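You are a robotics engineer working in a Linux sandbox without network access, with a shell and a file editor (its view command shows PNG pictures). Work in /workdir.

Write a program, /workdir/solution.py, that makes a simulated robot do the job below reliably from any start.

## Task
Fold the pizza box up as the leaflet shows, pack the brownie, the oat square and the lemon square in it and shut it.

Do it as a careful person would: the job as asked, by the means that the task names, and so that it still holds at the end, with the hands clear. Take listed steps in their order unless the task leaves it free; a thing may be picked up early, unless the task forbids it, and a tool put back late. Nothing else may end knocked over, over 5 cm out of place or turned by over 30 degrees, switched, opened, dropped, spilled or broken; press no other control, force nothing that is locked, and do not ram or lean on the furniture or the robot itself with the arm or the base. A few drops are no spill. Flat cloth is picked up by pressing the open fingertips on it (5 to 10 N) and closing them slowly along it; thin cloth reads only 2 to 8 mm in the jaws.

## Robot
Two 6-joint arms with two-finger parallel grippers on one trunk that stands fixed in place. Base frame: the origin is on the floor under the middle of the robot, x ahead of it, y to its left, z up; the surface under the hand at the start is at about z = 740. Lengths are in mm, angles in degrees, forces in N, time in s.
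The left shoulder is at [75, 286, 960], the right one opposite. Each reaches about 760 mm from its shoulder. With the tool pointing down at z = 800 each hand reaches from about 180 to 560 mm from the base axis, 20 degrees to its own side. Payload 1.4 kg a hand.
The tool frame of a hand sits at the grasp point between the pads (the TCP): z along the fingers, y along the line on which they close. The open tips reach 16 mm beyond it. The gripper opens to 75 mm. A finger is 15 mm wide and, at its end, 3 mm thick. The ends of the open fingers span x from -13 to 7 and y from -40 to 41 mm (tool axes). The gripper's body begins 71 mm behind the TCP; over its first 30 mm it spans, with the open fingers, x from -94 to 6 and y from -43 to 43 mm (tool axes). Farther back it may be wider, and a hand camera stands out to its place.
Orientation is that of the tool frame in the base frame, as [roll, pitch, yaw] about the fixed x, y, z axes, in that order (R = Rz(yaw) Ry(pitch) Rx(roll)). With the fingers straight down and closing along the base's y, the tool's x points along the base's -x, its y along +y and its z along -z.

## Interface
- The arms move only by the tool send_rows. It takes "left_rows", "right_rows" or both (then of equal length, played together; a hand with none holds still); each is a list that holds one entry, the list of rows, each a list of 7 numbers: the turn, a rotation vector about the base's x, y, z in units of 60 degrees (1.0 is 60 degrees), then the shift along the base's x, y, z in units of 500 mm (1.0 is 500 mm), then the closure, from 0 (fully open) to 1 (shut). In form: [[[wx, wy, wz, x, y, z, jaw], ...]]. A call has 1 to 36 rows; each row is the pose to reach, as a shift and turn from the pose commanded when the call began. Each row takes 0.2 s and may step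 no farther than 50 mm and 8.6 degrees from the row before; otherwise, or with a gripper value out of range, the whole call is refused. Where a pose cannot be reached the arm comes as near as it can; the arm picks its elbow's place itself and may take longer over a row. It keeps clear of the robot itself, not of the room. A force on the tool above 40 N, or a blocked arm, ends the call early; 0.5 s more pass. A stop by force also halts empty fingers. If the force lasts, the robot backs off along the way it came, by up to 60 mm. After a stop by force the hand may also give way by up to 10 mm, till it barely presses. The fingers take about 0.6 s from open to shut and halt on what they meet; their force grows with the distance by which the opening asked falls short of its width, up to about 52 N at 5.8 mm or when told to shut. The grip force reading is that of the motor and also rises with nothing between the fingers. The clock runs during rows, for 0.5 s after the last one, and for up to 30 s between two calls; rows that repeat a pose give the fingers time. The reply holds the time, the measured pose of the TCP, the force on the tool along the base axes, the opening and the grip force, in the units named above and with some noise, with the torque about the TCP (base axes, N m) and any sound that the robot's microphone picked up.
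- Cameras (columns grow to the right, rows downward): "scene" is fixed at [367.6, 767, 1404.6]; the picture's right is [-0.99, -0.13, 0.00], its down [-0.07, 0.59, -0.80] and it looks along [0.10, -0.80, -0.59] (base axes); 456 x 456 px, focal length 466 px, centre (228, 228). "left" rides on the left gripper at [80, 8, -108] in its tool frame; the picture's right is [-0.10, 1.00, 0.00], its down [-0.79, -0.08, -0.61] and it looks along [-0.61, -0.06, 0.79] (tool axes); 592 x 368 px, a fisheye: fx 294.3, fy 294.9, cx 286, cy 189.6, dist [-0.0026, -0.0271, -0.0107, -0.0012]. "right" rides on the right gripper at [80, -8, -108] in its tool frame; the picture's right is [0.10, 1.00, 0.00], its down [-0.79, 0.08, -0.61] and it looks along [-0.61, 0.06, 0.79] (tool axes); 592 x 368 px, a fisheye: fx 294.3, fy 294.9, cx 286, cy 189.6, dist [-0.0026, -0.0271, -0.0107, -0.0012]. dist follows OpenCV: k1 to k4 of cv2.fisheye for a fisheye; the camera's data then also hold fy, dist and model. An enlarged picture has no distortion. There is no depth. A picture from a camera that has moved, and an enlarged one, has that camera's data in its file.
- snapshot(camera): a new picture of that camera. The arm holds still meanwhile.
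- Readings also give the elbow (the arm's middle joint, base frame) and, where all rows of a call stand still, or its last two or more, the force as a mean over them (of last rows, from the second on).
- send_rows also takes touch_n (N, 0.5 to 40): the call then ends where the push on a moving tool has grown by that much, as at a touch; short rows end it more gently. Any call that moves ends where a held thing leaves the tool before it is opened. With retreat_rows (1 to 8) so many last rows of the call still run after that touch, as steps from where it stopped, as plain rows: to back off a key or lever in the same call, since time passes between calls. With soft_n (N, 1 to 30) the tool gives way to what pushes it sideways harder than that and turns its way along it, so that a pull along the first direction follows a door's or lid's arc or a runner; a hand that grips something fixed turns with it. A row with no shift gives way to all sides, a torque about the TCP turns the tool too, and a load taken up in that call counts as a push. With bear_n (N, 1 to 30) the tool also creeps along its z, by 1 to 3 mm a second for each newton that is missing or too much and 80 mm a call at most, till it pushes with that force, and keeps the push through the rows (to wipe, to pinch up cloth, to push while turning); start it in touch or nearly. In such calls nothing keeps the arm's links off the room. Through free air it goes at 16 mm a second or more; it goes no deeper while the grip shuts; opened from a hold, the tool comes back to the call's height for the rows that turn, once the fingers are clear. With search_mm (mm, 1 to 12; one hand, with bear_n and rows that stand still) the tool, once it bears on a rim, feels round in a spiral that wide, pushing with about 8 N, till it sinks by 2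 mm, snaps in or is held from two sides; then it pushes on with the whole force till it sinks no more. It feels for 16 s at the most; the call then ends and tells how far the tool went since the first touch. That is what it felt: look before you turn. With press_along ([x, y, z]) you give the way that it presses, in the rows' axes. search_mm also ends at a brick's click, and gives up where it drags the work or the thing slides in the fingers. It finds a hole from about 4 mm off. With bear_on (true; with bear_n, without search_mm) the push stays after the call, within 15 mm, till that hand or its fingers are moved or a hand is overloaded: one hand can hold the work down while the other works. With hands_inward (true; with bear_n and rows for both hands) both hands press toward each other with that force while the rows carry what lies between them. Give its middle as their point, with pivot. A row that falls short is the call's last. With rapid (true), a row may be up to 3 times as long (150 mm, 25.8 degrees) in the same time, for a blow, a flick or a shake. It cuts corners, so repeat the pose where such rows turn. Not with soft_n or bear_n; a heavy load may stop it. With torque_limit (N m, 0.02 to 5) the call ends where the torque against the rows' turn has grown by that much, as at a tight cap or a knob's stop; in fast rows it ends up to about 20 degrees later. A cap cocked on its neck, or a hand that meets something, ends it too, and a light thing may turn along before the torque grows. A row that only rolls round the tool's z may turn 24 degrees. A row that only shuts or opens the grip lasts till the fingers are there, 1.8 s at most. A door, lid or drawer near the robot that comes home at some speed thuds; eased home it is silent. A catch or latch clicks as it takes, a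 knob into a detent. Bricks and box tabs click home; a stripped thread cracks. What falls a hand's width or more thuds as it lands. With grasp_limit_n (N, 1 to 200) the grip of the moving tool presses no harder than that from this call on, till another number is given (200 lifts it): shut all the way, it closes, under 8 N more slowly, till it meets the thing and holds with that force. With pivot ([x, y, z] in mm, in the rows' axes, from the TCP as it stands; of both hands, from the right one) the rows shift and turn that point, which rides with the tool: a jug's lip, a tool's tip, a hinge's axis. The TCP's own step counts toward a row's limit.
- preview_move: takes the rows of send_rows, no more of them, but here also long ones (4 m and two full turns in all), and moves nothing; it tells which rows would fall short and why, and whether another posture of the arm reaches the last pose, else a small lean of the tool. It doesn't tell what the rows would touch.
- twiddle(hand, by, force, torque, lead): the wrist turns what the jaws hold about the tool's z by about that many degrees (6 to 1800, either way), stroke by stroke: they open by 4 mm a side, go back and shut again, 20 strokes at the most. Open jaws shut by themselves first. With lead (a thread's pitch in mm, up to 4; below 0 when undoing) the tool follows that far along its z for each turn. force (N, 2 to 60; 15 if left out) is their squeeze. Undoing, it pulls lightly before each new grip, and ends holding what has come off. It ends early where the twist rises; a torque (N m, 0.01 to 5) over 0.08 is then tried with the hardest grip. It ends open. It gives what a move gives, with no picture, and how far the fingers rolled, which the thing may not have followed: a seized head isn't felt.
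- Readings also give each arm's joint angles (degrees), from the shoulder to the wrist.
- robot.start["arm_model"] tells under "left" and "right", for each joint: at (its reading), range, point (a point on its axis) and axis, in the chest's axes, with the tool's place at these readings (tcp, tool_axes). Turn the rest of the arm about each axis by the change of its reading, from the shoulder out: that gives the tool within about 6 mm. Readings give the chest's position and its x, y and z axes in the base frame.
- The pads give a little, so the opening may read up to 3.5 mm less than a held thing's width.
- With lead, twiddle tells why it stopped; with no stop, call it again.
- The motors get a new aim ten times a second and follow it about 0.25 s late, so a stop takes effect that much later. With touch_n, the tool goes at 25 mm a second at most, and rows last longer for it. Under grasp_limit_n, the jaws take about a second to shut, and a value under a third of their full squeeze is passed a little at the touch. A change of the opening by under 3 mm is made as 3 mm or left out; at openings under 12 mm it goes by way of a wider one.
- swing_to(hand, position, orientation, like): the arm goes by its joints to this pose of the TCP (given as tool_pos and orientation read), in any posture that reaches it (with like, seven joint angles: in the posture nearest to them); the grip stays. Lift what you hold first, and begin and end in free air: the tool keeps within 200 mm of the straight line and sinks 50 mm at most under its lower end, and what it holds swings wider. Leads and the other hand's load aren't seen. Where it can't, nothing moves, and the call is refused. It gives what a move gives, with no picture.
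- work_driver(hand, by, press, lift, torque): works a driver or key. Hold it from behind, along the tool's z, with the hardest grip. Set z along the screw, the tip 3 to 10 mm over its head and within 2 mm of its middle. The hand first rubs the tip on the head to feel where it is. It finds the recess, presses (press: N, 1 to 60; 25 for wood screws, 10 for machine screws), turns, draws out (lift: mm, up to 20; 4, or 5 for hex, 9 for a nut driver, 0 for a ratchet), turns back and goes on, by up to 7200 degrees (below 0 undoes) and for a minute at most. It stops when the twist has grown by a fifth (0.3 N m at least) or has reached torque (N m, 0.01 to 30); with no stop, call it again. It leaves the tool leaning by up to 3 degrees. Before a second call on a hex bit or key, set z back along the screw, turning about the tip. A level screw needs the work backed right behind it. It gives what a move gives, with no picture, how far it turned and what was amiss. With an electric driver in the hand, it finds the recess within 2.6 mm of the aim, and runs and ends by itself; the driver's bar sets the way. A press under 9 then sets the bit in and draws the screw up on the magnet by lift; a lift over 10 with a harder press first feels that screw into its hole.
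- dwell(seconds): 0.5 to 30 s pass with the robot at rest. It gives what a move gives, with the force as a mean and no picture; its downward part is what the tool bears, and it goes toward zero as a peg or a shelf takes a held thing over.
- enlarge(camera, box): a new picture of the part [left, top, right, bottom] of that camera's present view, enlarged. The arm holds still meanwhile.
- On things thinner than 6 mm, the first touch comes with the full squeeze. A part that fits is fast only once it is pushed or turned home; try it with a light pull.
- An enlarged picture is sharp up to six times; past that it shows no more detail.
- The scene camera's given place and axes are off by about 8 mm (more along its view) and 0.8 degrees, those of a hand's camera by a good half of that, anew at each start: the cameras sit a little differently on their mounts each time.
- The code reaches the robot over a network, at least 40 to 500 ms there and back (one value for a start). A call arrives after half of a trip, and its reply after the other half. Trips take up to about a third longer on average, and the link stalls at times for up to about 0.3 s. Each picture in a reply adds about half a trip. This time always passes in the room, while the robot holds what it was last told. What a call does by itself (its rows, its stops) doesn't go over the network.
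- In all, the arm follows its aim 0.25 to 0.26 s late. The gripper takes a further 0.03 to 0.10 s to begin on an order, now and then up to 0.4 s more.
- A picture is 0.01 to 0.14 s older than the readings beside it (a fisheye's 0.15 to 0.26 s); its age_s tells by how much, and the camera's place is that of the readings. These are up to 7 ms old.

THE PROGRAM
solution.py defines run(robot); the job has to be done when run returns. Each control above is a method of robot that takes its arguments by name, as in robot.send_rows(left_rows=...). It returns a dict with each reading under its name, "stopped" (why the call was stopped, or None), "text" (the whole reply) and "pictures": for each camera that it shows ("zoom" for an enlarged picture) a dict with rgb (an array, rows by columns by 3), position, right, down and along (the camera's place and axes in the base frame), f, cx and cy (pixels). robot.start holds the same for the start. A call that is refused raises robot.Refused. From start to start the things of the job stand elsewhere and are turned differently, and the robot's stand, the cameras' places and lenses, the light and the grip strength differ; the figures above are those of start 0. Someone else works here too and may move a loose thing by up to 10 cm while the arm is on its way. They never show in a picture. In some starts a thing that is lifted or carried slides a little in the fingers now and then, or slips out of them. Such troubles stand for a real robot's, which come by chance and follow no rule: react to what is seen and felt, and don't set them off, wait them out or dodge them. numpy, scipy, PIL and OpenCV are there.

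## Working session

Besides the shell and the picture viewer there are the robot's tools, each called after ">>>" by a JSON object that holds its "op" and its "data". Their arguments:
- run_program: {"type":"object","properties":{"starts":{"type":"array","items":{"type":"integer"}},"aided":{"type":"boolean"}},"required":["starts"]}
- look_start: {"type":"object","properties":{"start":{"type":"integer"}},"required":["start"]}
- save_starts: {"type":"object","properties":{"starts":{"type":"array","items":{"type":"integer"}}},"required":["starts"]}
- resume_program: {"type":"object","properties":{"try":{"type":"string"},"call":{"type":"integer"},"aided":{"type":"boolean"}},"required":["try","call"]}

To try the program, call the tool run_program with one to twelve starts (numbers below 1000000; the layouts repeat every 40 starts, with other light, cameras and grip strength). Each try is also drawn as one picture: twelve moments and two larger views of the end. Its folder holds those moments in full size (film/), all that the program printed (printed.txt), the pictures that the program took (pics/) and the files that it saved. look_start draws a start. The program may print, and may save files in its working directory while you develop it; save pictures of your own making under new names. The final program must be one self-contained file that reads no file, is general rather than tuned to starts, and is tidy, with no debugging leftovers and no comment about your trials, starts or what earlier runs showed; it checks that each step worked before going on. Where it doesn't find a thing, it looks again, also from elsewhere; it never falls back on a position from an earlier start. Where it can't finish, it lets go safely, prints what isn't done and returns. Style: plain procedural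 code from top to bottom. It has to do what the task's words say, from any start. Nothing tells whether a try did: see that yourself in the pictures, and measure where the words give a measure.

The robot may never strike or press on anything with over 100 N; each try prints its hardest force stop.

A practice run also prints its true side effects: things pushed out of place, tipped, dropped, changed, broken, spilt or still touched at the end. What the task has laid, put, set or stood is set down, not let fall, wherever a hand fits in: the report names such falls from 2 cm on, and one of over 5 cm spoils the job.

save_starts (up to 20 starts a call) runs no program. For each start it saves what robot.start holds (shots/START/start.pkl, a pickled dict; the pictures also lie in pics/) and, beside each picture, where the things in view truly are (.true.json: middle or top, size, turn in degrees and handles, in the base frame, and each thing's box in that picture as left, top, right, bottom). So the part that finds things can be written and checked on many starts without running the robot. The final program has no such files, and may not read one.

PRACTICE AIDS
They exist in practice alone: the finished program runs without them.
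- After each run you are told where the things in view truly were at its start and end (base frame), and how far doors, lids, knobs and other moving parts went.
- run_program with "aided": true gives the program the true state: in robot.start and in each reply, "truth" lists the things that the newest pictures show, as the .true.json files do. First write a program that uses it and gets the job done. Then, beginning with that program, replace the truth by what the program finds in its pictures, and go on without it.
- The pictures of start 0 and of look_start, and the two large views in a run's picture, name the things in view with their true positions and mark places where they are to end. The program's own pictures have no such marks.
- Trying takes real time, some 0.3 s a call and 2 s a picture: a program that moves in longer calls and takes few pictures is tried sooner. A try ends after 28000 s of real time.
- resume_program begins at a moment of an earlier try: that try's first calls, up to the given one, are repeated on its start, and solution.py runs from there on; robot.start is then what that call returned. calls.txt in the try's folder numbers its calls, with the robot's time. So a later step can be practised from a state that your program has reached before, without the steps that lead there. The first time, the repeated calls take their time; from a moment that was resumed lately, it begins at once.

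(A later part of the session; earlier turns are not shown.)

```bash
cd /workdir; cat src/c_see.py src/d_look.py
```

```text
# ---------------------------------------------------------------- seeing the box

def borders(outline):
    """Outward normals and offsets of the sides of a convex outline."""
    P = np.array(outline, float)
    sides = np.roll(P, -1, 0) - P
    normals = sides[:, ::-1] * [1, -1] / norm(sides)[:, None]
    normals *= np.sign(((P - P.mean(0)) * normals).sum(1))[:, None]
    return normals, (normals * P).sum(1)


BORDERS = {name: borders(panel[3]) for name, panel in PANELS.items()}


def outside(name, P):
    return (P[..., :2] @ BORDERS[name][0].T - BORDERS[name][1]).max(-1)


def rim(name):
    """Points round a panel: x, y, the way out and the kind of edge (0 crease, 1 cut, 2 slot)."""
    P, rows = np.array(PANELS[name][3], float), []
    for a, b, out in zip(P, np.roll(P, -1, 0), BORDERS[name][0]):
        for p in np.linspace(a, b, int(norm(b - a) / 5) + 2)[1:-1]:
            if not (p[1] < -178 and 21 < abs(p[0]) < 62):
                rows.append([*p, *out, min(outside(other, p + out) for other in PANELS) > 0])
    if name == 'floor':
        rows += [[s * x, y, 0, out, 2] for s in SIDE for x in range(27, 57, 5) for y, out in ((-72.1, -1), (-76.6, 1))]
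    return np.array(rows, float)


RIMS = {name: rim(name) for name in PANELS}


def descendants(names):
    found = list(names)
    for name, panel in PANELS.items():
        if panel[0] in found and name not in found:
            found.append(name)
    return found


def colours(picture):
    """The smoothed picture, and the logarithms of red over green, blue over green and green."""
    rgb = cv2.GaussianBlur(picture['rgb'].astype('f4'), (0, 0), 0.8) + 6
    L = np.log(cv2.GaussianBlur(rgb, (0, 0), 0.9))
    return rgb, L - L[..., 1:2] * np.array([1, 0, 1], 'f4')


def table_colour(picture):
    """How a camera sees the table, which is the greenest thing in a picture of it."""
    tint = colours(picture)[1].reshape(-1, 3)
    tint = tint[(tint[:, 1] > 3.6) & (abs(tint[:, 0] - tint[:, 2]) < 0.6)]
    grey = tint[:, 0] + tint[:, 2]
    return np.median(tint[grey < np.percentile(grey, 6) + 0.08], 0)


def view_of(hand, picture):
    """A hand camera's picture, balanced on the green of the table, with the state of the arms."""
    (rgb, tint), balance, q = colours(picture), S['balance'][hand], read_joints(hand)
    red, light, blue = np.moveaxis(tint - balance, 2, 0)
    p, R = forward(hand, q, AS_READ)
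    U, _, V = np.linalg.svd(np.array([picture['right'], picture['down'], picture['along']]).T)
    return dict(hand=hand, lens={k: picture[k] for k in ('f', 'fy', 'cx', 'cy', 'dist')},
                mount=((picture['position'] - p) @ R, R.T @ U @ V), q=q, lag=S[hand]['sent'] - q, tau=weight_torques(hand, q),
                arms=np.array([balls(h, true_joints(h), opening(h)) for h in (hand, OTHER[hand])]),
                warmth=(rgb[..., 0] * np.exp(-balance[0]) - 0.85 * rgb[..., 1]) * np.exp(-balance[1]),
                shade=np.log(rgb[..., 0]), tint=np.dstack([red, blue, light]),
                table=((red + blue < 0.09) & (abs(red - blue) < 0.4) & (red < 0.17) & (light > -1.4)).astype('f4'),
                card=((red > 0.22) & (blue < -0.04)).astype('f4'))


def camera(view, errors=None):
    """Where the camera truly was, and its axes."""
    hand, (c, C) = view['hand'], view['mount']
    errors = S['errors'][hand] if errors is None else errors
    p, R = forward(hand, view['q'] + misreading(hand, view['q'], view['lag'], errors, view['tau']), errors)
    return p + R @ (c + errors[4, :3]), R @ rot(np.radians(errors[4, 3:])) @ C


def project(lens, eye, P):
    d = (P - eye[0]) @ eye[1]
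    r = np.hypot(d[..., 0], d[..., 1]) + 1e-9
    t = np.minimum(np.arctan2(r, d[..., 2]), 1.3)
    scale = t * np.polyval([*lens['dist'][::-1], 1], t * t) / r
    return d[..., :2] * scale[..., None] * [lens['f'], lens['fy']] + [lens['cx'] - 0.5, lens['cy'] - 0.5]


def sample(image, U):
    return map_coordinates(image, [U[..., 1], U[..., 0]], order=1, mode='nearest')


def in_picture(U):
    return (abs(U[..., 1] - 184) < 179) & (np.hypot(U[..., 0] - 286, U[..., 1] - 190) < 280)


def behind_chest(eye, P):
    at = np.clip((857 - P[..., 2]) / np.maximum(eye[..., 2] - P[..., 2], 1), 0, 1)
    return np.minimum(P[..., 0], P[..., 0] + at * (eye[..., 0] - P[..., 0])) < 163


def behind_arms(arms, eye, P):
    """Which points the robot hides from the eye."""
    C, radii = arms.reshape(-1, 3) - eye, np.tile(RADII, len(arms)) + 4
    C, radii = C[norm(C) > 62], radii[norm(C) > 62]
    far = norm(P - eye)[:, None]
    along = (P - eye) / far @ C.T
    hit = ((C * C).sum(1) - along ** 2 < radii ** 2) & (along > 0) & (along < far + radii)
    return hit.any(1) | behind_chest(eye, P)


def card_ahead(frames, eye, P, margin):
    """How far before each point its line of sight first meets a panel (very negative: it meets none)."""
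    first = np.full(len(P), -1e4)
    for name, (R, t) in frames.items():
        a, d = (eye - t) @ R, (P - eye) @ R
        s = (1.5 - a[2]) / (d[:, 2] + 1e-9)
        hit = (s > 0) & (outside(name, a + s[:, None] * d) < margin)
        first = np.where(hit, np.maximum(first, (1 - s) * norm(d)), first)
    return first


def edges(view, eye, place, angles, names):
    """The edges of some panels that the camera can see, and where they should be in its picture."""
    frames, spot, parts = panel_frames(angles), (eye[0] - place[0]) @ place[1], []
    for name in names:
        (R, t), E = frames[name], RIMS[name]
        local = (spot - t) @ R
        face, out = np.sign(local[2] - 1.5), np.c_[E[:, 2:4], np.zeros(len(E))]
        blunt = (E[:, 4] == 1) & (((local[:2] - E[:, :2]) * E[:, 2:4]).sum(1) > 0) & (R[2, 2] < 0.8)
        flat = np.c_[E[:, :2], np.where(blunt, 1.5, 1.5 + 1.5 * face)]
        across = np.cross(np.cross(UP, out), flat - local)
        across *= (np.sign((across * (out - 0.15 * face * UP)).sum(1)) / (norm(across) + 1e-9))[:, None]
        parts.append((np.full(len(E), list(PANELS).index(name)), flat, E[:, 4], flat @ R.T + t, across @ R.T, blunt))
    panel, flat, kind, P, across, blunt = (np.concatenate(column) for column in zip(*parts))
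    world = P @ place[1].T + place[0]
    U = project(view['lens'], eye, world)
    normal = project(view['lens'], eye, world + across @ place[1].T) - U
    drop = -card_ahead(frames, spot, P + 5 * across, 0)
    skyline = (drop > 9e3) | (kind == 2)
    seen = (in_picture(U) & ~behind_arms(view['arms'], eye[0], world) & (skyline | blunt | (drop > 14))
            & (card_ahead(frames, spot, P - 0.5 * across, 2) < np.where(kind == 2, 5, 16)))
    below = P + (P - spot) * (3 - P[:, 2:]) / (P[:, 2:] - spot[2])
    found = dict(panel=panel, flat=flat, kind=kind, U=U, normal=normal / (norm(normal)[:, None] + 1e-9), skyline=skyline,
                 blunt=blunt, at_slot=(abs(abs(below[:, 0]) - 41.5) < 21) & (abs(below[:, 1] + 74.3) < 6))
    return {key: value[seen] for key, value in found.items()}


def profiles(image, E, steps):
    return sample(image, E['U'][:, None] + E['normal'][:, None] * steps[:, None])


def snap(view, E, reach):
    """Keep the edge points where the card ends within so many pixels, and move them there."""
    steps = np.arange(-reach - 1.25, reach + 1.3, 0.25)
    v, beyond = profiles(view['warmth'], E, steps), profiles(view['card'], E, steps[5:-5] + 3.5) * (E['kind'][:, None] < 2)
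    drop = (v[:, :-10] - v[:, 10:]) / (v[:, :-10] + v[:, 10:] + 0.5)
    k = ((v[:, :-10] - v[:, 10:]) * (drop > 0.06) * (1 - 0.85 * beyond) * (1 - 0.3 * abs(steps[5:-5]) / reach)).argmax(1)
    good = E['skyline'] & (k > 0) & (k < drop.shape[1] - 1)
    moved = dict(E, U=E['U'] + E['normal'] * steps[5:-5][k][:, None])
    return {key: value[good] for key, value in moved.items()}


def misfit(view, eye, place, frames, E):
    R, t = (np.array(column)[E['panel']] for column in zip(*frames.values()))
    U = project(view['lens'], eye, (times(R, E['flat']) + t) @ place[1].T + place[0])
    return ((U - E['U']) * E['normal']).sum(1)


def fit(view, place, angles, names, hinges=(), slack=1, reaches=(14, 7, 4, 2.5, 2.5), shift=30):
    """Bring the box, and some of its hinges, onto its skyline in a picture. Also gives the edge points that agree."""
    eye, x = camera(view), np.zeros(6 + len(hinges))
    spread = np.r_[shift, shift, slack, 0.15 * slack, 0.15 * slack, shift / 4, [5] * len(hinges)]

    def state(x):
        return ((place[0] + x[:3], rot(np.radians(x[3:6])) @ place[1]),
                dict(angles, **{name: angles[name] + change for name, change in zip(hinges, x[6:])}))

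    def residuals(x):
        moved, bent = state(x)
        d = misfit(view, eye, moved, panel_frames(bent), E) / scale
        return np.r_[d / np.sqrt(1 + d * d / 2) * np.where(E['kind'] > 0, 0.5, 0.25), x / spread]

    for reach in reaches:
        expected = edges(view, eye, *state(x), names)
        E, scale = snap(view, expected, reach), reach / 3.5
        x = least_squares(residuals, x, x_scale=spread, max_nfev=8).x
    place, angles = state(x)
    close = abs(misfit(view, eye, place, panel_frames(angles), E)) < 1.3
    return place, angles, {key: value[close] for key, value in E.items()}, close.sum() / (expected['skyline'].sum() + 20)


def search(views, place, angles, names, far, turned):
    """The pose near `place` at which the box best covers the card in the pictures and leaves the table free."""
    frames = panel_frames(angles)
    inner = card_points(angles, [name for name in PANELS if name not in names])[::11]
    ring = np.mgrid[-170:171:16, -230:370:16, 0:1].reshape(3, -1).T.astype(float)
    gap = cKDTree(card_points(angles)[:, :2]).query(ring[:, :2])[0]
    ring, parts = ring[(gap > 8) & (gap < 40)], []
    for view in views:
        eye = camera(view)
        free = ring[card_ahead(frames, (eye[0] - place[0]) @ place[1], ring, 5) < -9e3]
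        vote = view['card'] - view['table']
        parts += [(view['lens'], eye, inner, vote), (view['lens'], eye, free, -vote)]
    best = spot_of(place)
    for step, spin, steps, spins in ((18, 6, int(far / 18), int(turned / 6)), (6, 2, 2, 2)):
        tries = best + np.mgrid[-steps:steps + 1, -steps:steps + 1, -spins:spins + 1].reshape(3, -1).T * [step, step, spin]
        R, score = inverse(turn(UP, tries[:, 2])), 0
        for lens, eye, P, vote in parts:
            U = project(lens, eye, P @ R + np.c_[tries[:, :2], np.full(len(tries), TABLE)][:, None])
            column, row = np.clip(U[..., 0], 0, 591).astype(int), np.clip(U[..., 1], 0, 367).astype(int)
            score = score + (vote[row, column] * in_picture(U)).sum(1)
        best = tries[score.argmax()]
    return placed(*best)


def backdrop(view, angles, names):
    """The points of the table, in the box frame, that no other panels hide, and how much each looks like card rather than table."""
    eye, P = camera(view), np.mgrid[-300:301:7, -300:440:7, 0:1].reshape(3, -1).T
    U, others = project(view['lens'], eye, from_box(P)), {n: f for n, f in panel_frames(angles).items() if n not in names}
    free = in_picture(U) & (card_ahead(others, to_box(eye[0]), P, 2) < -9e3)
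    return P[free], sample(0.1 * view['card'] - 0.3 * view['table'], U[free])


def evidence(view, angles, names, ground):
    """How well the picture bears out some panels at these angles: they cover card, end against the table or stand out from card."""
    eye, steps, (P, votes) = camera(view), np.arange(-3, 3.1, 1.5), ground
    E = edges(view, eye, S['place'], angles, names)
    warmth, jump = profiles(view['warmth'], E, steps), abs(np.diff(profiles(view['shade'], E, steps))).max(1)
    inner, outer = warmth[:, :2].mean(1), warmth[:, -2:].mean(1)
    ends = np.clip(np.maximum((inner - outer) / (inner + 0.1) / 0.45, jump / 0.6), 0, 1) - 0.6
    marks = (np.clip((jump - 0.025) / np.where(E['blunt'], 0.13, 0.06), 0, 1) - 0.42) * np.where(E['blunt'], 1, 0.7) * ~E['at_slot']
    crowd = np.exp(-norm(E['U'][:, None] - E['U']) ** 2 / 18).sum(1)
    own = {name: frame for name, frame in panel_frames(angles).items() if name in names}
    return (np.where(E['skyline'], ends, marks) / crowd).sum() + votes[card_ahead(own, to_box(eye[0]), P, 0) > -9e3].sum()


def settle(view, choices):
    """Choose how the hinges stand, with the box at its supposed place, and fit it all to the picture."""
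    angles = dict(S['angles'])
    for options in choices:
        names = descendants(options[0])
        ground = backdrop(view, angles, names)
        angles.update(max(options, key=lambda option: evidence(view, dict(angles, **option), names, ground)))
    if angles['inner wall'] == LATCHED['inner wall']:
        angles.update(LATCHED)
    hinges = [name for name, panel in PANELS.items() if angles[name] != LATCHED.get(name)
              and (angles[name] > 5 or angles.get(panel[0], 0) > 60)]
    place, angles, _, quality = fit(view, S['place'], angles, PANELS, hinges, 1, (4, 2.5, 2.5))
    return quality, placed(*spot_of(place)), angles


def locate(view, choices=()):
    """Find the box in a picture: how surely, its place and its angles. Each choice lists ways in which hinges may stand."""
    doubtful = descendants([name for options in choices for name in options[0]])
    known, before, results = [name for name in PANELS if name not in doubtful], S['place'], []
    for far, names in product((False, True), (known, PANELS)[:1 + bool(doubtful)]):
        start = search([view], before, S['angles'], names, 130, 36) if far else before
        S['place'] = fit(view, start, S['angles'], names)[0]
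        results.append(settle(view, choices))
        if results[-1][0] > 0.7:
            break
    S['place'] = before
    return best_of(results)


def calibrate(views):
    """Fit the arms' errors and the blank's pose to the edge points found in pictures of the flat blank."""
    frames, start = panel_frames({}), spot_of(S['place'])
    free = ERROR_SPREAD > 0

    def state(x):
        errors = {hand: ERRORS.copy() for hand in HANDS}
        for hand, part in zip(HANDS, np.split(x[3:], 2)):
            errors[hand][free] += part * ERROR_SPREAD[free]
        return placed(*(start + 20 * x[:3])), errors

    def residuals(x):
        place, errors = state(x)
        d = [misfit(view, camera(view, errors[view['hand']]), place, frames, view['edges']) for view in views]
        astray = [(forward(hand, Q_USUAL + misreading(hand, Q_USUAL, errors=errors[hand]), errors[hand])[0]
                   - forward(hand, Q_USUAL, AS_READ)[0]) / 4 for hand in HANDS]
        return np.concatenate([x] + astray + [v * np.sqrt(16 / len(v) / (1 + np.mean(v * v) / 9) ** 0.5) for v in d])

    return state(least_squares(residuals, np.zeros(3 + 2 * free.sum()), max_nfev=12).x)


# ---------------------------------------------------------------- looking round

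LEANS = np.array([turn(UP, a) @ turn(Y_AXIS, lean) @ turn(UP, spin - a) @ DOWN for lean in (0, 15, 28, 40, 50)
                  for a in (range(0, 360, 30) if lean else [0]) for spin in range(0, 360, 30)])
GAZE = np.array([-0.37, 0, 0.929])  # in the tool frame: the middle of what the camera sees past the fingers
GRID = np.dstack([*(np.mgrid[:MAP_SHAPE[0], :MAP_SHAPE[1]] * CELL + MAP_CORNER[:, None, None]), np.full(MAP_SHAPE, TABLE)])


def snapshot(hand):
    return view_of(hand, call('snapshot', camera=hand)['pictures'][hand])


def viewpoints(hand, target, distance, points):
    """Safe poses that aim the camera at a target: joint angles, the camera's direction from there and which points it sees."""
    lens, (c, C) = S['cameras'][hand]
    eye = target - distance * LEANS @ GAZE
    Q, margin = backward(hand, eye - LEANS @ c, LEANS)
    R, eye, Q = LEANS[margin > 5], eye[margin > 5], Q[margin > 5]
    B = balls(hand, Q, 75)
    safe = np.min([room(B), off_card(B), off_body(hand, aimed_balls(hand, Q, 75)), apart(B, arm_now(OTHER[hand])) - 12], 0) > 18
    R, eye, Q = R[safe], eye[safe, None], Q[safe]
    U = project(lens, (eye, R @ C), points)
    across, row = abs(U[..., 0] - 286), U[..., 1]
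    free = (row < 145) | ((across < 55) & (row < 265)) | (across > row - 60)
    return Q, -R @ GAZE, in_picture(U) & free & ~behind_chest(eye, points)


def go_and_see(hand, q):
    p, R = forward(hand, q)
    travel(hand, pose(p + R @ TIP, R, 75), wait=2)
    return snapshot(hand)


def rim_points(names):
    frames = panel_frames(S['angles'])
    return from_box(np.vstack([np.c_[RIMS[name][::2, :2], 0 * RIMS[name][::2, 0]] @ frames[name][0].T + frames[name][1]
                               for name in names]))


def slanted(slant, bearings=range(0, 360, 30)):
    """Directions so far off the upright."""
    return turn(UP, bearings) @ [sind(slant), 0, cosd(slant)]


def off_by(directions, wanted):
    return np.degrees(np.arccos(np.minimum(directions @ np.transpose(wanted), 1))).min(1)


def look(choices=(), directions=(UP,)):
    """Find the box anew, best from one of these directions in its frame; from elsewhere too, if the picture is not clear."""
    names, tried = descendants([name for options in choices for name in options[0]]) or ['floor'], []
    hand = min(HANDS, key=lambda hand: norm(fingertips(hand) - S['place'][0]))
    for n in range(8):
        hand = OTHER[hand] if n in (2, 4, 6) else hand
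        attempt(park, OTHER[hand])
        wanted = rim_points(names)
        points, target = np.vstack([wanted, rim_points(PANELS)]), (wanted.min(0) + wanted.max(0)) / 2
        Q, origins, seen = (np.concatenate(part) for part in zip(
            *[viewpoints(hand, target, distance + 25 * n, points) for distance in (250, 310)]))
        if not len(Q):
            continue
        score = (seen[:, :len(wanted)].mean(1) + 0.6 * seen[:, len(wanted):].mean(1)
                 - 0.014 * off_by(origins @ S['place'][1], directions) - 0.12 * abs(Q - S[hand]['aim']).max(1)
                 - sum(norm(Q - q) < 0.6 for q in tried))
        tried.append(Q[score.argmax()])
        try:
            quality, place, angles = locate(go_and_see(hand, tried[-1]), choices)
        except Setback:
            recover()
            continue
        if quality > 0.5:
            moved = norm(place[0] - S['place'][0]) > 45
            S['place'], S['angles'] = place, angles
            if not moved:
                return
    raise Unfinished('the box cannot be seen')


def glance(hand):
    """Check from where the hand is that the box still lies where it did. An alarm is raised once for each place."""
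    place, _, agreeing, quality = fit(snapshot(hand), S['place'], S['angles'], PANELS, reaches=(6, 3, 2.5), shift=2)
    if quality < 0.25 and len(agreeing['U']) / max(quality, 1e-3) > 70 and norm(S['place'][0] - S['alarm']) > 7:
        S['alarm'] = S['place'][0]
        raise Setback('the box has moved')
    if quality > 0.5:
        S['place'] = placed(*spot_of(place))


def approach(hand, waypoint):
    travel(hand, on_box([waypoint])[0], wait=1)
    glance(hand)


def distances(taken):
    return cv2.distanceTransform((~taken).astype('u1'), cv2.DIST_L2, 5) * CELL


def under_box(margin):
    return cKDTree(from_box(card_points(S['angles']))[:, :2]).query(
        GRID[..., :2], distance_upper_bound=margin)[0] < margin


def map_table(views):
    """Map the table's front edge and what stands on it: low to the right of the box, higher to the left and behind."""
    seen, green, P = np.zeros(MAP_SHAPE), np.zeros(MAP_SHAPE), GRID.reshape(-1, 3)
    for view in views:
        eye = camera(view)
        U = project(view['lens'], eye, P)
        visible = in_picture(U) & (norm(P - eye[0]) < 750)
        visible[visible] = ~behind_arms(view['arms'], eye[0], P[visible])
        seen += visible.reshape(MAP_SHAPE)
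        green += (visible & (sample(view['table'] * (view['tint'][..., 2] > -0.6), U) > 0.7)).reshape(MAP_SHAPE)
    green = binary_opening(green > 0.4 * seen, np.ones((4, 4)))
    x, y = GRID[..., 0], GRID[..., 1] - S['place'][0][1]
    columns = green.any(0) & (abs(y[0]) < 420)
    S['edge'] = np.percentile(x[green.argmax(0), 0][columns], 30)
    taken = binary_opening(~green & ~under_box(11) & (x > S['edge'] + 25), np.ones((4, 4)))
    S['things'] = [(distances(taken), 772), (distances(taken & (y > 0)), 845),
                   (distances(taken & (y > 60) & (x > S['edge'] + 390)), 940), (distances(taken & (x > S['edge'] + 520)), 1000)]


def survey_poses(hand, dice):
    """Poses, as unlike each other as can be, from which the camera sees much of the flat blank."""
    points, options = rim_points(PANELS), []
    for _ in range(8):
        target = from_box([dice.uniform(-60, 60) - 25 * SIGN[hand], dice.uniform(-70, 230), 0])
        Q, origins, seen = viewpoints(hand, target, dice.uniform(230, 330), points)
        options.append(Q[(seen.mean(1) > 0.5) & (off_by(origins, [UP]) < 48)])
    options, chosen, route = np.vstack(options), [S[hand]['aim']], [S[hand]['aim']]
    for _ in range(10):
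        chosen.append(options[norm((options[:, None] - chosen) * [2, 2, 2, 1, 1.3, 0.8]).min(1).argmax()])
    chosen = chosen[1:]
    while chosen:
        route.append(chosen.pop(int(abs(np.array(chosen) - route[-1]).max(1).argmin())))
    return route[1:]


def match_blank(view, far, slack):
    place = search([view], S['place'], S['angles'], PANELS, far, 0.4 * far) if far else S['place']
    _, _, view['edges'], view['quality'] = fit(view, place, S['angles'], PANELS, slack=slack, reaches=(20, 12, 7, 4, 2.5))


def survey():
    """Find the flat blank, calibrate both arms on pictures of it and map the table."""
    pictures = S['robot'].start['pictures']
    S['balance'] = {hand: table_colour(pictures[hand]) for hand in HANDS}
    views = [view_of(hand, pictures[hand]) for hand in HANDS]
    S['cameras'] = {view['hand']: (view['lens'], view['mount']) for view in views}
    dice = np.random.default_rng(0)
    for _ in range(3):
        S['place'] = search(views[-4:], S['place'], S['angles'], PANELS, 200, 60)
        unknown = ~under_box(45)
        S['things'] = [(distances(unknown & (GRID[..., 1] < S['place'][0][1])), 790),
                       (distances(unknown & (GRID[..., 1] > S['place'][0][1])), 850),
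                       (distances(unknown & (GRID[..., 0] > np.where(GRID[..., 1] > S['place'][0][1], 520, 660))), 1000)]
        views = []
        for hand in HANDS:
            attempt(park, OTHER[hand])
            for q in survey_poses(hand, dice):
                attempt(lambda: views.append(go_and_see(hand, q)))
        attempt(lambda: views.append(go_and_see('right', backward('right', np.array([370, -200, 985]), DOWN)[0])))
        for far, slack in ((54, 20), (0, 5)):
            for view in views:
                match_blank(view, far, slack)
            good = [view for view in views if view['quality'] > 0.55]
            S['place'], S['errors'] = calibrate(good)
        sound = [view['hand'] for view in good if np.std(misfit(
            view, camera(view), S['place'], panel_frames({}), view['edges'])) < 2.5]
        if min(sound.count(hand) for hand in HANDS) >= 8:
            for hand in HANDS:
                S[hand]['aim'] = true_joints(hand)
            map_table(views)
            return
        S['errors'] = {hand: ERRORS for hand in HANDS}
    raise Unfinished('the flat box cannot be found')
```

```bash
cd /workdir; cat src/e_fold.py
```

```text
# ---------------------------------------------------------------- shifting the box and holding it down

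def on_table(points):
    """How far behind the table's front edge these points of the box are."""
    return from_box(points)[..., 0].min() - S['edge']


def slide(places, low):
    """Poses in the box frame of a hand that slides the box through these places."""
    return [pose(to_box(c + R @ low['p']), S['place'][1].T @ R @ low['R'], low['w'], F=low['F']) for c, R in places]


def raised_sides():
    return [s for s, name in SIDE.items() if S['angles'][name + ' side'] > 50]


def drag_grips():
    """Ways to take hold of the box, each with its drawback: by a side wall, or by pressing on it while it is flat."""
    grips = []
    for s, y, tilt, spin in product(raised_sides(), (0, -30, 30), (0, 15, -15, 30, -30), (90, 270)):
        angle = S['angles'][SIDE[s] + ' side']
        grips.append((abs(tilt) / 5 + abs(y) / 15, pose([s * (76.5 + 27 * cosd(angle)), y, 1.5 + 27 * sind(angle)],
                      turn(Y_AXIS, s * (90 - angle)) @ leaning(tilt, 0, spin), 0, F=-2 * UP)))
    return grips or [(abs(pitch) / 5 + abs(y - 70) / 15, pose([0, y, 3], turn(UP, spin) @ turn(Y_AXIS, pitch) @ DOWN, 66, F=-12 * UP))
                     for y, pitch, spin in product((20, 70, 170), (0, 20, -20), range(0, 360, 30))]


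def drag(target):
    """Slide the box to a place, or part of the way there."""
    here = spot_of(S['place'])
    for part in (1, 0.5, 0.25):
        stops, plans = [placed(*(here + (target - here) * t)) for t in np.linspace(0, part, 4)], []
        for hand, (drawback, grip) in product(HANDS, drag_grips()):
            way = slide(stops, grip)
            above = [shifted(k, -55 * k['R'][:, 2], F=0 * UP, w=max(k['w'], 30)) for k in (way[0], way[-1])]
            score = min(merit(hand, way + above)[0], on_table([k['p'] for k in way]) - 0.4 * grip['w'], 30)
            if score > 0:
                score = min(score, merit(hand, [above[0], way[0]], [SIDE[s] + ' side' for s in raised_sides()])[0])
            plans.append((score - drawback, hand, way, above))
        score, hand, way, above = best_of(plans)
        if score > 5:
            break
    if score < -5:
        raise Setback('the box cannot be dragged')
    first, last, wide = way[0], way[-1], above[0]['w']
    pull = np.zeros(3) if raised_sides() else 5 * (last['p'] - first['p']) / max(norm(last['p'] - first['p']), 8)
    park(OTHER[hand])
    approach(hand, above[0])
    work(hand, [shifted(first, -10 * first['R'][:, 2], F=0 * UP, w=wide), dict(first, F=0 * UP, w=wide), dict(first, n=5)],
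         grasp_limit_n=200)
    if raised_sides() and not 1 < opening(hand) < 7:
        raise Setback('the side wall is not in the jaws')
    work(hand, [dict(k, F=k['F'] + pull) for k in way], step=10, swing=2)
    work(hand, [dict(last, n=2), dict(last, F=0 * UP, w=wide, n=4), above[1]])
    S['place'] = stops[-1]


def free_places(ideal):
    """Where the box is, and where it can be slid without touching anything, nearest to the ideal place first."""
    here, P = spot_of(S['place']), card_points(S['angles'])[::4]
    turns = np.arange(-24, 25, 12) + ideal[2] if raised_sides() else here[2:]
    spots = np.array(list(product(np.arange(-60, 91, 15) + ideal[0], np.arange(-120, 121, 15) + ideal[1], turns)))
    spots = np.vstack([here, spots[np.abs(spots - here).max(1) > 8]])
    gaps = []
    for t in np.linspace(0, 1, 6):
        at = here + t * (spots - here)
        Q = P[:, :2] @ inverse(turn(UP, at[:, 2]))[:, :2, :2] + at[:, None, :2]
        gaps.append(np.min([Q[..., 0] - 136] + [on_map(distances, Q) + 99 * (TABLE + P[:, 2] > top + 8)
                                                for distances, top in S['things']], (0, 2)))
    free = (np.min(gaps, 0) >= min(gaps[0][0] - 2, 8)) & (gaps[-1] >= 14)
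    free[0] = gaps[0][0] > 2 or not free.any()
    cost = norm((spots - ideal) * [1, 0.5, 2.2]) * (np.arange(len(spots)) > 0) - (np.arange(len(spots)) == 0)
    return spots[free][cost[free].argsort()]


def arrange(ideal, planner, *arguments):
    """Plan a step, after sliding the box to a place that suits it, if need be."""
    for enough in (13, 8, 6, 4, 2, None):
        place, plans = S['place'], []
        for spot in free_places(np.array(ideal, float))[:60] if enough else [spot_of(place)]:
            S['place'] = placed(*spot)
            here = norm(spot - spot_of(place)) < 1
            plan = planner(*arguments)
            plans.append((plan[0] + 4 * here, here, spot, plan))
            if plan[0] > (enough or 0 if here else 17 - len(plans) / 5):
                break
        S['place'] = place
        _, here, spot, plan = best_of(plans)
        if plan[0] < (enough or 0) - 5 and len(plans) > 1:
            here, spot = False, plans[1][2]
        if here and plan[0] > 0:
            return plan[1:]
        if here:
            break
        attempt(drag, spot)
        look()
    raise Unfinished('the arms do not reach the box')


def holds(hand, spots, press, turns=LEANS):
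    """Ways to press on the box with shut fingers at one of the spots: score, spot, turn and balls."""
    turns, spots = np.tile(turns, (len(spots), 1, 1)), np.repeat(spots, len(turns), 0)
    c, R = from_box(spots), S['place'][1] @ turns
    Q, margin = backward(hand, c - R @ TIP, R)
    usable = (margin > 6) & ((c[:, 0] > S['edge'] + 15) | (press == 0))
    spots, turns, c, Q, margin = (v[usable] for v in (spots, turns, c, Q, margin))
    B, aimed = balls(hand, Q, 0), aimed_balls(hand, Q, 0, overshoot(hand, Q, c, -press * UP))
    score = np.min([(margin - 3) * 3, room(B) * 2, off_body(hand, aimed) * 2], 0)
    for lift in (0, 25, 50):
        score[score > 10] = np.minimum(score[score > 10], 3 * off_card(B[score > 10] + lift * UP))
    return [v[score > 10] for v in (score, spots, turns, B, aimed)]


def best_hold(options, other):
    """The hold that keeps best clear of the other arm."""
    score, spots, turns, B, aimed = options
    if other is None or not len(score):
        return -99, None
    gap = np.minimum(apart(B, other), apart(aimed, other)) - 15
    total = np.minimum(np.minimum(score, gap), 36) + 0.02 * (np.minimum(score, 60) + np.minimum(gap, 60))
    return total.max(), pose(spots[total.argmax()], turns[total.argmax()], 0)


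def hold_down(hand, hold, press):
    park(OTHER[hand])
    approach(hand, shifted(hold, 65 * UP))
    work(hand, [shifted(hold, 10 * UP), hold, dict(hold, F=-press * UP)], grasp_limit_n=20)


def range_of(name, low, high, step=2):
    return [{name: angle} for angle in range(low, high + 1, step)]


# ---------------------------------------------------------------- sides, wings and the lid's flap

# Each of them: the middle of its crease, its length, the least and the best angle for it to rest at, and its last fold.
FLAPS = {'left side': ((-76.5, 0), 45.4, 85, 87.5, 168), 'right side': ((76.5, 0), 45.4, 85, 87.5, 168),
         'left lid wing': ((-72, 215), 37.8, 48, 57, 115), 'right lid wing': ((72, 215), 37.8, 48, 57, 115),
         'lid flap': ((0, 280.4), 38.1, 89, 103, 173)}


def flap_grip(name, side, pitch, shift):
    """How a hand stands astride a flap: `side` tells which finger is the inner one."""
    inward = -np.array([*PANELS[name][2], 0.0])
    R = np.array([np.cross(inward * side, -UP), inward * side, -UP]).T @ turn(Y_AXIS, pitch)
    return dict(crease=np.array([*FLAPS[name][0], 1.5]) + shift * np.cross(UP, inward), inward=inward,
                length=FLAPS[name][1], side=side, R=R, heel=-4 * np.sign(pitch), soft='lid' in name,
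                narrowest=22 * ('wing' in name))


def astride(g, a, z, tilt, span, w, press=0, along=0, finger=1, n=0):
    """The inner fingertip (finger -1: the outer) a inside the crease and z over it; a tilt lifts the outer one."""
    return pose(g['crease'] + a * g['inward'] + z * UP, turn(np.cross(UP, g['inward']), tilt) @ g['R'], w,
                (g['heel'], finger * g['side'] * (span / 2 + 1), 14), along * g['inward'] - press * UP, n)


def ratchet(hand, g, start, slope, squeeze):
    """With one finger on the crease, take the flap's edge on the other and tilt it up, a little more each time."""
    L, wide = g['length'], g['length'] + 13
    tilts = [tilt for tilt in (32, 45, 48, 51, 54, 57) if tilt < 40 or merit(hand, [astride(g, 6, 1.5, tilt, L, L, 17)])[0] > 0]
    tilts = (tilts[:3] + tilts[3:][-1:] * g['soft'])[sum(start > angle for angle in (12, 20, 30)):] or tilts[-1:]
    both = astride(g, 6 - wide / 2, 0, -3.4, wide, wide, 18, finger=0)
    approach(hand, astride(g, 7, 60, 6, wide, wide))
    work(hand, [astride(g, 7, 12, -3.4, wide, wide), dict(both, F=0 * UP, n=2), both], wait=1, grasp_limit_n=20)
    felt = rotvec(S['place'][1].T @ forward(hand, true_joints(hand))[1] @ both['R'].T) @ np.cross(UP, g['inward'])
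    level = np.clip(np.degrees(felt), -4, 4) - slope
    work(hand, [astride(g, 7, 1.5, level, wide, wide, 17, 2, n=2), astride(g, 1 + 6 * (start > 30), 1.5, level, L, L - 1, 17, 1, n=4)], wait=1)
    for tilt in tilts:
        a = 3 if tilt < 50 else 8
        work(hand, [astride(g, a - 1, 1.5, level, L, g['narrowest'], 17, 2)], wait=5, grasp_limit_n=squeeze)
        span = opening(hand)
        work(hand, [astride(g, a, 1.5, tilt, span, g['narrowest'], 17, 2 * (tilt < 40))], swing=5)
        slipped = opening(hand) < max(span - 9, 0.63 * L)
        work(hand, [astride(g, a, 1.5, tilt, wide, wide, 17, n=3)])
        if slipped or tilt == tilts[-1]:
            break
        work(hand, [astride(g, 3 + 5 * (tilt > 46), 1.5, level, wide, wide, 17)])
    work(hand, [astride(g, a, 1.5, tilt - 10, wide, wide, 5), astride(g, 15, 10, 10, wide, wide),
                astride(g, 25, 20, 2, 75, 75, n=3), astride(g, 25, 60, 2, 75, 75)])


def stroke_way(g, start, end, top=42, press=17):
    """Fold a raised flap over with the outer finger while the inner one holds the box down.

    The ways: lifting the flap's edge on the pad, folding it on once the edge can slide there, and going back.
    """
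    L = g['length']
    a = min(68 - L * cosd(start), L + 11)

    def point(angle, r):
        return np.array([-r * cosd(angle) - 1.5 * sind(angle), r * sind(angle) - 1.5 * cosd(angle)])

    def polar(v):
        return norm(v), np.degrees(np.arctan2(v[1], -v[0]))

    last = min(end, 90 + top)
    (d0, e0), (d1, e1) = polar(point(start, L) - [a, 1.5]), polar(point(last, L) - [a, 1.5])
    first_depth, last_depth = d0 * sind(e0 - 2), max(8, d1 * sind(e1 - top))
    lift, fold = [astride(g, a, 55, 2, 75, 75), astride(g, a, 10, 2, 75, 75), astride(g, a, 1.5, 2, 75, 75, n=2),
                  astride(g, a, 1.5, 2, 75, 75, press)], []
    for t in np.linspace(0, 1, int((last - start) / 6) + 1):
        angle, depth = start + t * (last - start), first_depth + t * (last_depth - first_depth)
        d, e = polar(point(angle, L) - [a, 1.5])
        w, tilt = np.sqrt(d * d - depth * depth) - 1, min(top, e - np.degrees(np.arcsin(depth / d)))
        (lift if angle - tilt < 64 else fold).append(astride(g, a, 1.5, tilt, w, w, press, 3))
    for i, angle in enumerate(np.linspace(last, end, int((end - last) / 4) + 1)[1:]):
        tip = point(angle, L - last_depth)
        d, e = polar(tip - [a, 3])
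        w, tilt = d - 2, min(top, e)
        fold.append(astride(g, *tip, tilt, w, w, min(22, press + (angle - last) / 1.5), 7 * (180 - angle) / 45, -1, 1 if i else 3))
    back = [astride(g, a, 1.5, b, v, v, 12, n=1) for b, v in np.linspace([tilt, w], [top, 75], 7)]
    return lift, fold, ([astride(g, a, 1.5, tilt, w, w, 12)] + back[1:]
                        + [astride(g, a, 1.5, top, 75, 75), astride(g, a, 45, top - 10, 75, 75)])


def stroke(hand, g, start, end, dwell=0):
    lift, fold, back = stroke_way(g, start, end)
    approach(hand, lift[0])
    work(hand, lift[1:], swing=5, grasp_limit_n=8 if g['soft'] else 11)
    work(hand, fold, wait=1 + int(5 * dwell), swing=3, grasp_limit_n=30)
    work(hand, back)


def firmness(hand, waypoint):
    """How hard the arm can press there, before its joints give way too far."""
    Q, point = backward(hand, *tool_poses(on_box([waypoint])))[0], from_box([waypoint['p']])
    return norm(overshoot(hand, Q, point, -30 * UP))[0] / norm(overshoot(hand, Q, point, -UP))[0]


def plan_flap(name, tilt, stroking):
    """A grip in which the hand can tilt that far, and stroke the flap over if need be."""
    plans, (L, _, _, end) = [(-99,)], FLAPS[name][1:]
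    for pitch, shift, side in product((0, 12, -12, 24, -24), (0, -14, 14, -25, 25), (1, -1)):
        oddity = abs(pitch) / 3 + abs(shift) / 9
        if 24 - oddity > best_of(plans)[0]:
            g = flap_grip(name, side, pitch, shift)
            lift, fold, back = stroke_way(g, 70, end)
            way = [astride(g, 7, 60, 6, L + 13, L + 13), astride(g, 7, 1.5, -5, L + 13, L + 13, 17),
                   astride(g, 6, 1.5, tilt, L, L, 17)] + ((lift + fold)[::-4] + back[-3::2]) * int(stroking)
            for hand in HANDS:
                score, B = merit(hand, way)
                if score > 0:
                    score = min(score, 1.4 * off_card(B[:, 0], descendants([name])).min(), on_table([k['p'] for k in way]) - 15,
                                24, 2.5 * (firmness(hand, way[2]) - 10) if tilt < 40 else 24)
                plans.append((score - oddity, hand, g))
    return best_of(plans)


def fold_flap(name, ideal):
    """Fold a flap beyond its angle, in stages, until it springs back to that angle. A fold that is held sets further."""
    (least, best, end), grips = FLAPS[name][2:], cycle([(3.8, 10), (3.2, 13), (4.6, 10), (3.8, 8), (5.2, 13)])
    wing, soft, ears = 'wing' in name, 'lid' in name, descendants([name])[1:]
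    for n in range(14):
        start = S['angles'][name]
        stroking = start >= (30 if not soft else 47 if n % 3 else 41)
        hand, g = arrange(ideal, plan_flap, name, 32 if wing and start < 8 else 48 + 3 * soft, stroking or not wing)
        park(OTHER[hand])
        if not stroking:
            attempt(ratchet, hand, g, start, *next(grips))
        elif start < 66 and end > 140:
            attempt(stroke, hand, g, start, 115 if start < 50 else 140)
        else:
            end += 2 * attempt(stroke, hand, g, start, min(end, 175), np.clip((best - max(start + 1.5, 85.6)) / 0.7, 0, 10))
        over = np.clip(min(start + 22, best) + 22, 55, 122)
        look([range_of(name, -4, min(int(start) + 74, 110 if soft else 96))] + [range_of(ear, -30, 0, 10) for ear in ears * int(start > 50)],
             [cosd(over) * np.array([*PANELS[name][2], 0]) + sind(over) * UP])
        if S['angles'][name] > least - max(n - 6, 0):
            return
    raise Unfinished('the %s does not stay folded' % name)


# ---------------------------------------------------------------- the ears

def ear_name(sx, sy):
    return SIDE[sx] + (' front ear' if sy < 0 else ' back ear')


def push_way(sx, twist, slant):
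    """Push a front ear square with the shut fingers, which turn along by `twist`; and the way back.

    The tips lead, low down and rising, so that the side wall is not pushed over and the ear's corner clears the creases.
    """
    lean, start = cosd(S['angles'][SIDE[sx] + ' side']), min(S['angles'][ear_name(sx, -1)], 0) - 22

    def at(e, up=0, push=1):
        out, ahead = np.array([-sx * sind(e), -cosd(e), 0]), np.array([-sx * cosd(e), sind(e), 0])
        spin = np.clip(e, min(twist, 45), twist)
        R = turn(np.cross(ahead, UP), 12 + slant * max(sind(e - spin), 0)) @ leaning(0, 0, 90 - sx * spin)
        hinge = np.array([sx * (76.5 + 15 * lean), -78.25, np.interp(e, [0, 30, 105], [11, 14, 27]) + 42 * lean * max(sind(e), 0)])
        return pose(hinge + 44 * out - np.interp(e - spin, [-50, 0, 30, 60], [9, 5, 8, 13]) * ahead + up * UP, R, 0,
                    F=push * np.interp(e, [0, 20, 100], [0, 1, 2.6]) * ahead)

    return [at(start, 55), at(start)] + [at(e) for e in np.arange(100, start, -9)[::-1]] + [
        at(80, 0, 0), at(55, 0, 0), at(30, 0, 0), at(30, 50, 0)]


def ear_way(sx, sy, start, pitch, end):
    """Sweep an ear round with the inner finger and pinch it against its side wall; and how to let it go."""
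    def at(e, up=0):
        z = np.interp(e, [25, 100, 140], [13, 26, 23])
        edge = 7 + (43 - z) * np.tan(np.radians(pitch)) if sy > 0 else 6 + (41 - z) * np.tan(np.radians(41 - pitch))
        lean = cosd(S['angles'][SIDE[sx] + ' side']) * np.interp(e, [98, 124], [1, -0.2])
        r, wall = np.interp(e, [20, 70, 110, 150], [43, 37, 37, 43]), 76.5 + 30 * lean
        inner = wall - r * sind(e) + 1.5 * cosd(e) + 5 * np.clip(3 * cosd(e), 0, 1)
        w = max(wall + 1.5 + np.interp(e, [98, 124], [18, 0]) - inner, 13)
        push = np.interp(e, [start + 16, start + 50, 110, 135], [0, 2, 2.5, 0]) * np.array([-sx * cosd(e), -sy * sind(e), 0])
        y = 78.25 + r * cosd(e) + 1.5 * sind(e) + edge
        return pose([sx * (inner + w / 2), sy * y, z + r * lean * max(sind(e), 0) + up],
                    leaning(pitch, sx * np.interp(e, [25, 75], [12, 0]), 90), w, F=push)

    start = min(start - 16 - 8 * (start < 16), 55)
    sweep = [at(start, 52), at(start)] + [at(e) for e in np.arange(end, start, -8)[::-1]]
    outer, side = sweep[-1]['p'] + [6.5 * sx, 0, 0], np.sign(sx * sweep[-1]['R'][0, 1])
    return sweep, [pose(outer + [sx * out, 0, up], leaning(pitch, sx * (w - 13) / 5, 90), w, (0, side * w / 2, 14), n=n)
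                   for w, out, up, n in [(w, 0, 0, 1) for w in range(20, 64, 7)] + [(68, 2, 0, 2), (68, 2, 45, 0)]]


def plan_ear(sx, sy):
    spots = [(-sx * x, -sy * y, 3) for x, y in product((0, 20, 38), (45, 68) if sy < 0 else (45, 108))]
    start, plans = S['angles'][ear_name(sx, sy)], [(-99,)]
    pushes = [(push_way(sx, twist, slant), (80 - twist) / 12 + (12 - slant) / 5)
              for twist, slant in product((80, 60, 45, 32), (12, 0))] if sy < 0 and start < 35 else []
    for hand in HANDS:
        own = [(*merit(hand, sweep[::2] + release[-2:]), pitch) for pitch in (0, 10, 20)
               for sweep, release in [ear_way(sx, sy, 40 if pushes else start, pitch, 166)]]
        if best_of(own)[0] > max(best_of(plans)[0], 0):
            options, first = holds(OTHER[hand], spots, 22), [(99, [], [])]
            if pushes:
                first = [(min(score, 36) - oddity, B, way) for way, oddity in pushes for score, B in [merit(hand, way[::3])]]
            ease, before, push = best_of(first)
            for score, B, pitch in own:
                if min(ease, score) > 0:
                    clear, hold = best_hold(options, np.array([*before, *B]))
                    plans.append((min(min(score, 36) - (pitch / 10 if sy > 0 else (20 - pitch) / 8), clear, ease),
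                                  hand, push, pitch, hold))
    return best_of(plans)


def sweep_ear(sx, sy, end, hand, push, pitch, hold):
    hold_down(OTHER[hand], hold, 22)
    sweep, release = ear_way(sx, sy, 40 if push else S['angles'][ear_name(sx, sy)], pitch, end)
    approach(hand, (push + sweep)[0])
    if push:
        work(hand, push[1:-4])
        work(hand, push[-4:])
    work(hand, sweep[not push:-5], grasp_limit_n=200)
    work(hand, sweep[-5:], wait=1)
    work(hand, release)
    park(hand)
    lift_off(OTHER[hand])


def fold_ear(sx, sy, ideal):
    name = ear_name(sx, sy)
    for end in (166, 168, 170, 172, 172):
        attempt(sweep_ear, sx, sy, end, *arrange(ideal, plan_ear, sx, sy))
        look([range_of(name, -30, 110), range_of(SIDE[sx] + ' side', 60, 94), range_of(name, -30, 110)])
        if S['angles'][name] > 82:
            return
    raise Unfinished('the %s does not stay folded' % name)


# ---------------------------------------------------------------- the front wall

FRONT = [{'front wall': a, 'wall top': min(share * b, 52), 'inner wall': b - min(share * b, 52)}
         for a in range(0, 67, 3) for b in range(0, 131, 5) for share in (0.4, 0.9)[:1 + (b > 20)] if b < 3 * a - 30 or b < 6]
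FRONT.append({name: LATCHED[name] for name in FRONT[0]})


def tip_way(sx, lean, cam, angle=45):
    """Clamp a side wall, tip the tray onto its front strip, so that the table bends that, and set it down."""
    R = leaning(-lean, 0, 90 * cam)
    grip, hinge = np.array([78 * sx, -15, 20]), np.array([0, -81.6, 0])

    def at(a, press):
        return pose(hinge + turn(X_AXIS, a) @ (grip - hinge), turn(X_AXIS, a) @ R, 0, F=-press * UP)

    up = [at(a, 4) for a in np.linspace(0, angle, 7)[1:]]
    return ([pose(grip + 65 * UP, R, 45), pose(grip, R, 45), pose(grip, R, 0, n=5)], up,
            up[-2::-1] + [at(0, 0), pose(grip, R, 35, n=3), pose(grip + 65 * UP, R, 35)])


def plan_tip():
    plans = []
    for hand, sx, lean, cam in product(HANDS, SIDE, (5, 12, 18), (1, -1)):
        ways = tip_way(sx, lean, cam)
        score = min(merit(hand, ways[0] + ways[1])[0], on_table([0, -115, 0]), 30)
        plans.append((score - abs(lean - 15) / 5 - 4 * (cam < 0), hand, ways))
    return best_of(plans)


def tip_tray(hand, ways):
    park(OTHER[hand])
    approach(hand, ways[0][0])
    work(hand, ways[0][1:], grasp_limit_n=200)
    if not 1 < opening(hand) < 6:
        raise Setback('the side wall is not in the jaws')
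    work(hand, ways[1], swing=4)
    work(hand, ways[2], swing=4)


def strip_point(front, top, r):
    """(y, z) on the outer face of the inner wall, r from its crease, with the front wall and the top folded so far."""
    def along(a):
        return np.array([-cosd(a), sind(a)])

    return [-81.6, 1.5] + 47 * along(front) + 6.7 * along(front + top / 2) + r * along(front + top) + 1.5 * along(front + top - 90)


def roll_way(pitch, x, tilt):
    """For the right hand: raise the front strip, push it up and over the ears, and fold the inner wall down."""
    R, front = leaning(0, pitch), S['angles']['front wall']
    top = S['angles']['wall top'] + S['angles']['inner wall']

    def at(y, z, w, finger, F=(0, 0), n=0, tilt=0):
        return pose([x, y, z], turn(X_AXIS, tilt) @ R, w, (4, -finger * w / 2, 14), (0, *F), n)

    def against(a, b):
        return strip_point(a, b, 46) - [0, 14] if a + b < 90 else strip_point(a, b, 32)

    rise = []
    if front < 32:
        y, z = against(front, top)
        rise = [at(y - 12, z + 55, 70, -1), at(y - 12, max(z, 4), 70, -1), at(y, max(z, 4), 70, -1, (2.5, 0))]
        for a in np.linspace(front, 86, 9)[1:]:
            rise.append(at(*against(a, top + 0.35 * (a - front)), np.interp(a, [25, 60], [70, 45]), -1,
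                           (np.interp(a, [20, 90], [3, 3.5]), np.interp(a, [20, 70], [1.5, 0]))))
        rise += [at(*against(65, 18), 45, -1), at(*against(42, 6), 45, -1), at(*against(42, 6) + [0, 55], 45, -1)]
        front, top = 42, 6
    arc = []
    if front + top < 128:
        last = max(top, 24)
        over = [at(*against(front, top) + [-14, 55], 4, 1, n=4), at(*against(front, top) + [-14, 0], 4, 1)]
        over += [at(*against(front + t * (86 - front), top + t * (last - top)) - [5, 0], w, 1, (f, 0))
                 for t, w, f in ((0.27, 8, 1), (0.54, 24, 2), (0.79, 40, 3), (1, 56, 4))]
        arc = [at(*strip_point(np.interp(b, [60, 100], [88, 82]), b, 32) - [4 * cosd(b), 0], 62, 1,
                  np.array([cosd(b - 8), -sind(b - 8)]) * (4.5 + b / 22)) for b in range(15, 111, 5)]
    else:
        y, z = strip_point(front, 0, -13)
        over = [at(y - 14, z + 70, 70, -1, tilt=tilt), at(y - 14, z, 70, -1, tilt=tilt)]
        over += [at(*strip_point(a, 0, -13), 66, -1, ((a - front) / 7, 0), tilt=tilt) for a in np.linspace(front, 88, 4)]
        over += [at(-84, 42, 46, -1, (5, 0), tilt=tilt - 5), at(-84, 42, 46, -1, (4, 0), tilt=14)]
    down = [at(*strip_point(np.interp(b, [100, 148], [82 if arc else 90, 90]), b, 32), min(w, over[-1]['w']),
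               1, (-g, -f), 2) for b, w, g, f in
            ((112, 62, 2, 9), (124, 56, 3, 9), (136, 42, 2, 8), (148, 30, 0, 7), (160, 21, 0, 5), (172, 14, 0, 4), (180, 8, 0, 3))]
    return rise + over, arc, down


def plan_roll():
    plans, bent = [(-99,)], sum(map(S['angles'].get, FRONT[0])) >= 128
    for s, hand in SIDE.items():
        own = []
        for pitch, x, tilt in product((10, 22, 35), (10, 35), (35, 24, 16) if bent else [35]):
            over, arc, down = ways = [sided(s, way) for way in roll_way(pitch, x, tilt)]
            own.append((*merit(hand, over + arc[::4] + down), ways, (35 - pitch) / 10 + (35 - x) / 20 + (35 - tilt) / 3))
        if best_of(own)[0] > best_of(plans)[0]:
            floor = holds(OTHER[hand], [(x * s, y, 3) for x in (-35, -20, 0, 20) for y in (10, 30, 50)], 20)
            wall = holds(OTHER[hand], [(-48 * s, -75.5, 66)], 30, LEANS[(abs(LEANS[:, 0, 1]) > 0.8) & (LEANS[:, 2, 2] < -0.85)])
            for score, B, ways, oddity in own:
                if score > 0:
                    (clear, hold), (free, seat) = best_hold(floor, B[-18::2]), best_hold(wall, B[-1:])
                    plans.append((min(score, clear, free + 4, 30) - oddity, hand, ways, hold, seat))
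    return best_of(plans)


def bend_strip(hand, arc):
    """Lead the strip along its arc, harder where it stays behind. A finger that ran ahead of it would slide down it."""
    more, before = 1, -9
    while arc:
        gaps = norm([k['p'] for k in arc] - to_box(touching(hand)))
        at = max(gaps.argmin(), before)
        if at >= len(arc) - 4:
            return
        more, before = more + 0.2 * (at <= before), at
        if more > 2.1 or gaps[at] > 24:
            raise Setback('the inner wall does not bend over')
        work(hand, [dict(arc[at + 3], F=more * arc[at + 3]['F'], n=2)])


def roll_over(hand, ways, hold, seat):
    """Roll the inner wall over the ears, pinch the double wall and press it down till its tabs click home."""
    holder, (over, arc, down), clicks = OTHER[hand], ways, S['clicks']
    hold_down(holder, hold, 20)
    approach(hand, over[0])
    work(hand, over[1:], grasp_limit_n=200)
    bend_strip(hand, arc)
    work(hand, down)
    work(hand, [dict(down[-1], w=0, n=6)], grasp_limit_n=8)
    if not 7 < opening(hand) < 14:
        raise Setback('the inner wall is not down')
    lift_off(holder)
    travel(holder, on_box([shifted(seat, 30 * UP)])[0])
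    seat = shifted(seat, -14 * UP)
    with suppress(Setback):
        work(holder, [seat] + [dict(seat, F=-press * UP, n=3) for press in (8, 15, 22, 29)], wait=5)
        for w, press in ((0, 15), (16, 0)):
            if S['clicks'] < clicks + 2:
                work(hand, [dict(down[-1], w=w, F=-press * UP, n=5)], wait=8)
    lift_off(holder, 50)
    park(holder)
    lift_off(hand, w=35)


def fold_front(ideal):
    clicks, seated = S['clicks'], 0
    for _ in range(9):
        if S['angles']['front wall'] < 9:
            attempt(tip_tray, *arrange(ideal, plan_tip))
        else:
            seated += attempt(roll_over, *arrange(ideal, plan_roll))
        if S['clicks'] >= clicks + 2:
            S['angles'].update(LATCHED)
            return look()
        look([FRONT], slanted(32, (0, 180)))
        if seated > 3 and S['angles']['inner wall'] == LATCHED['inner wall']:
            return
    raise Unfinished('the front wall does not lock')
```

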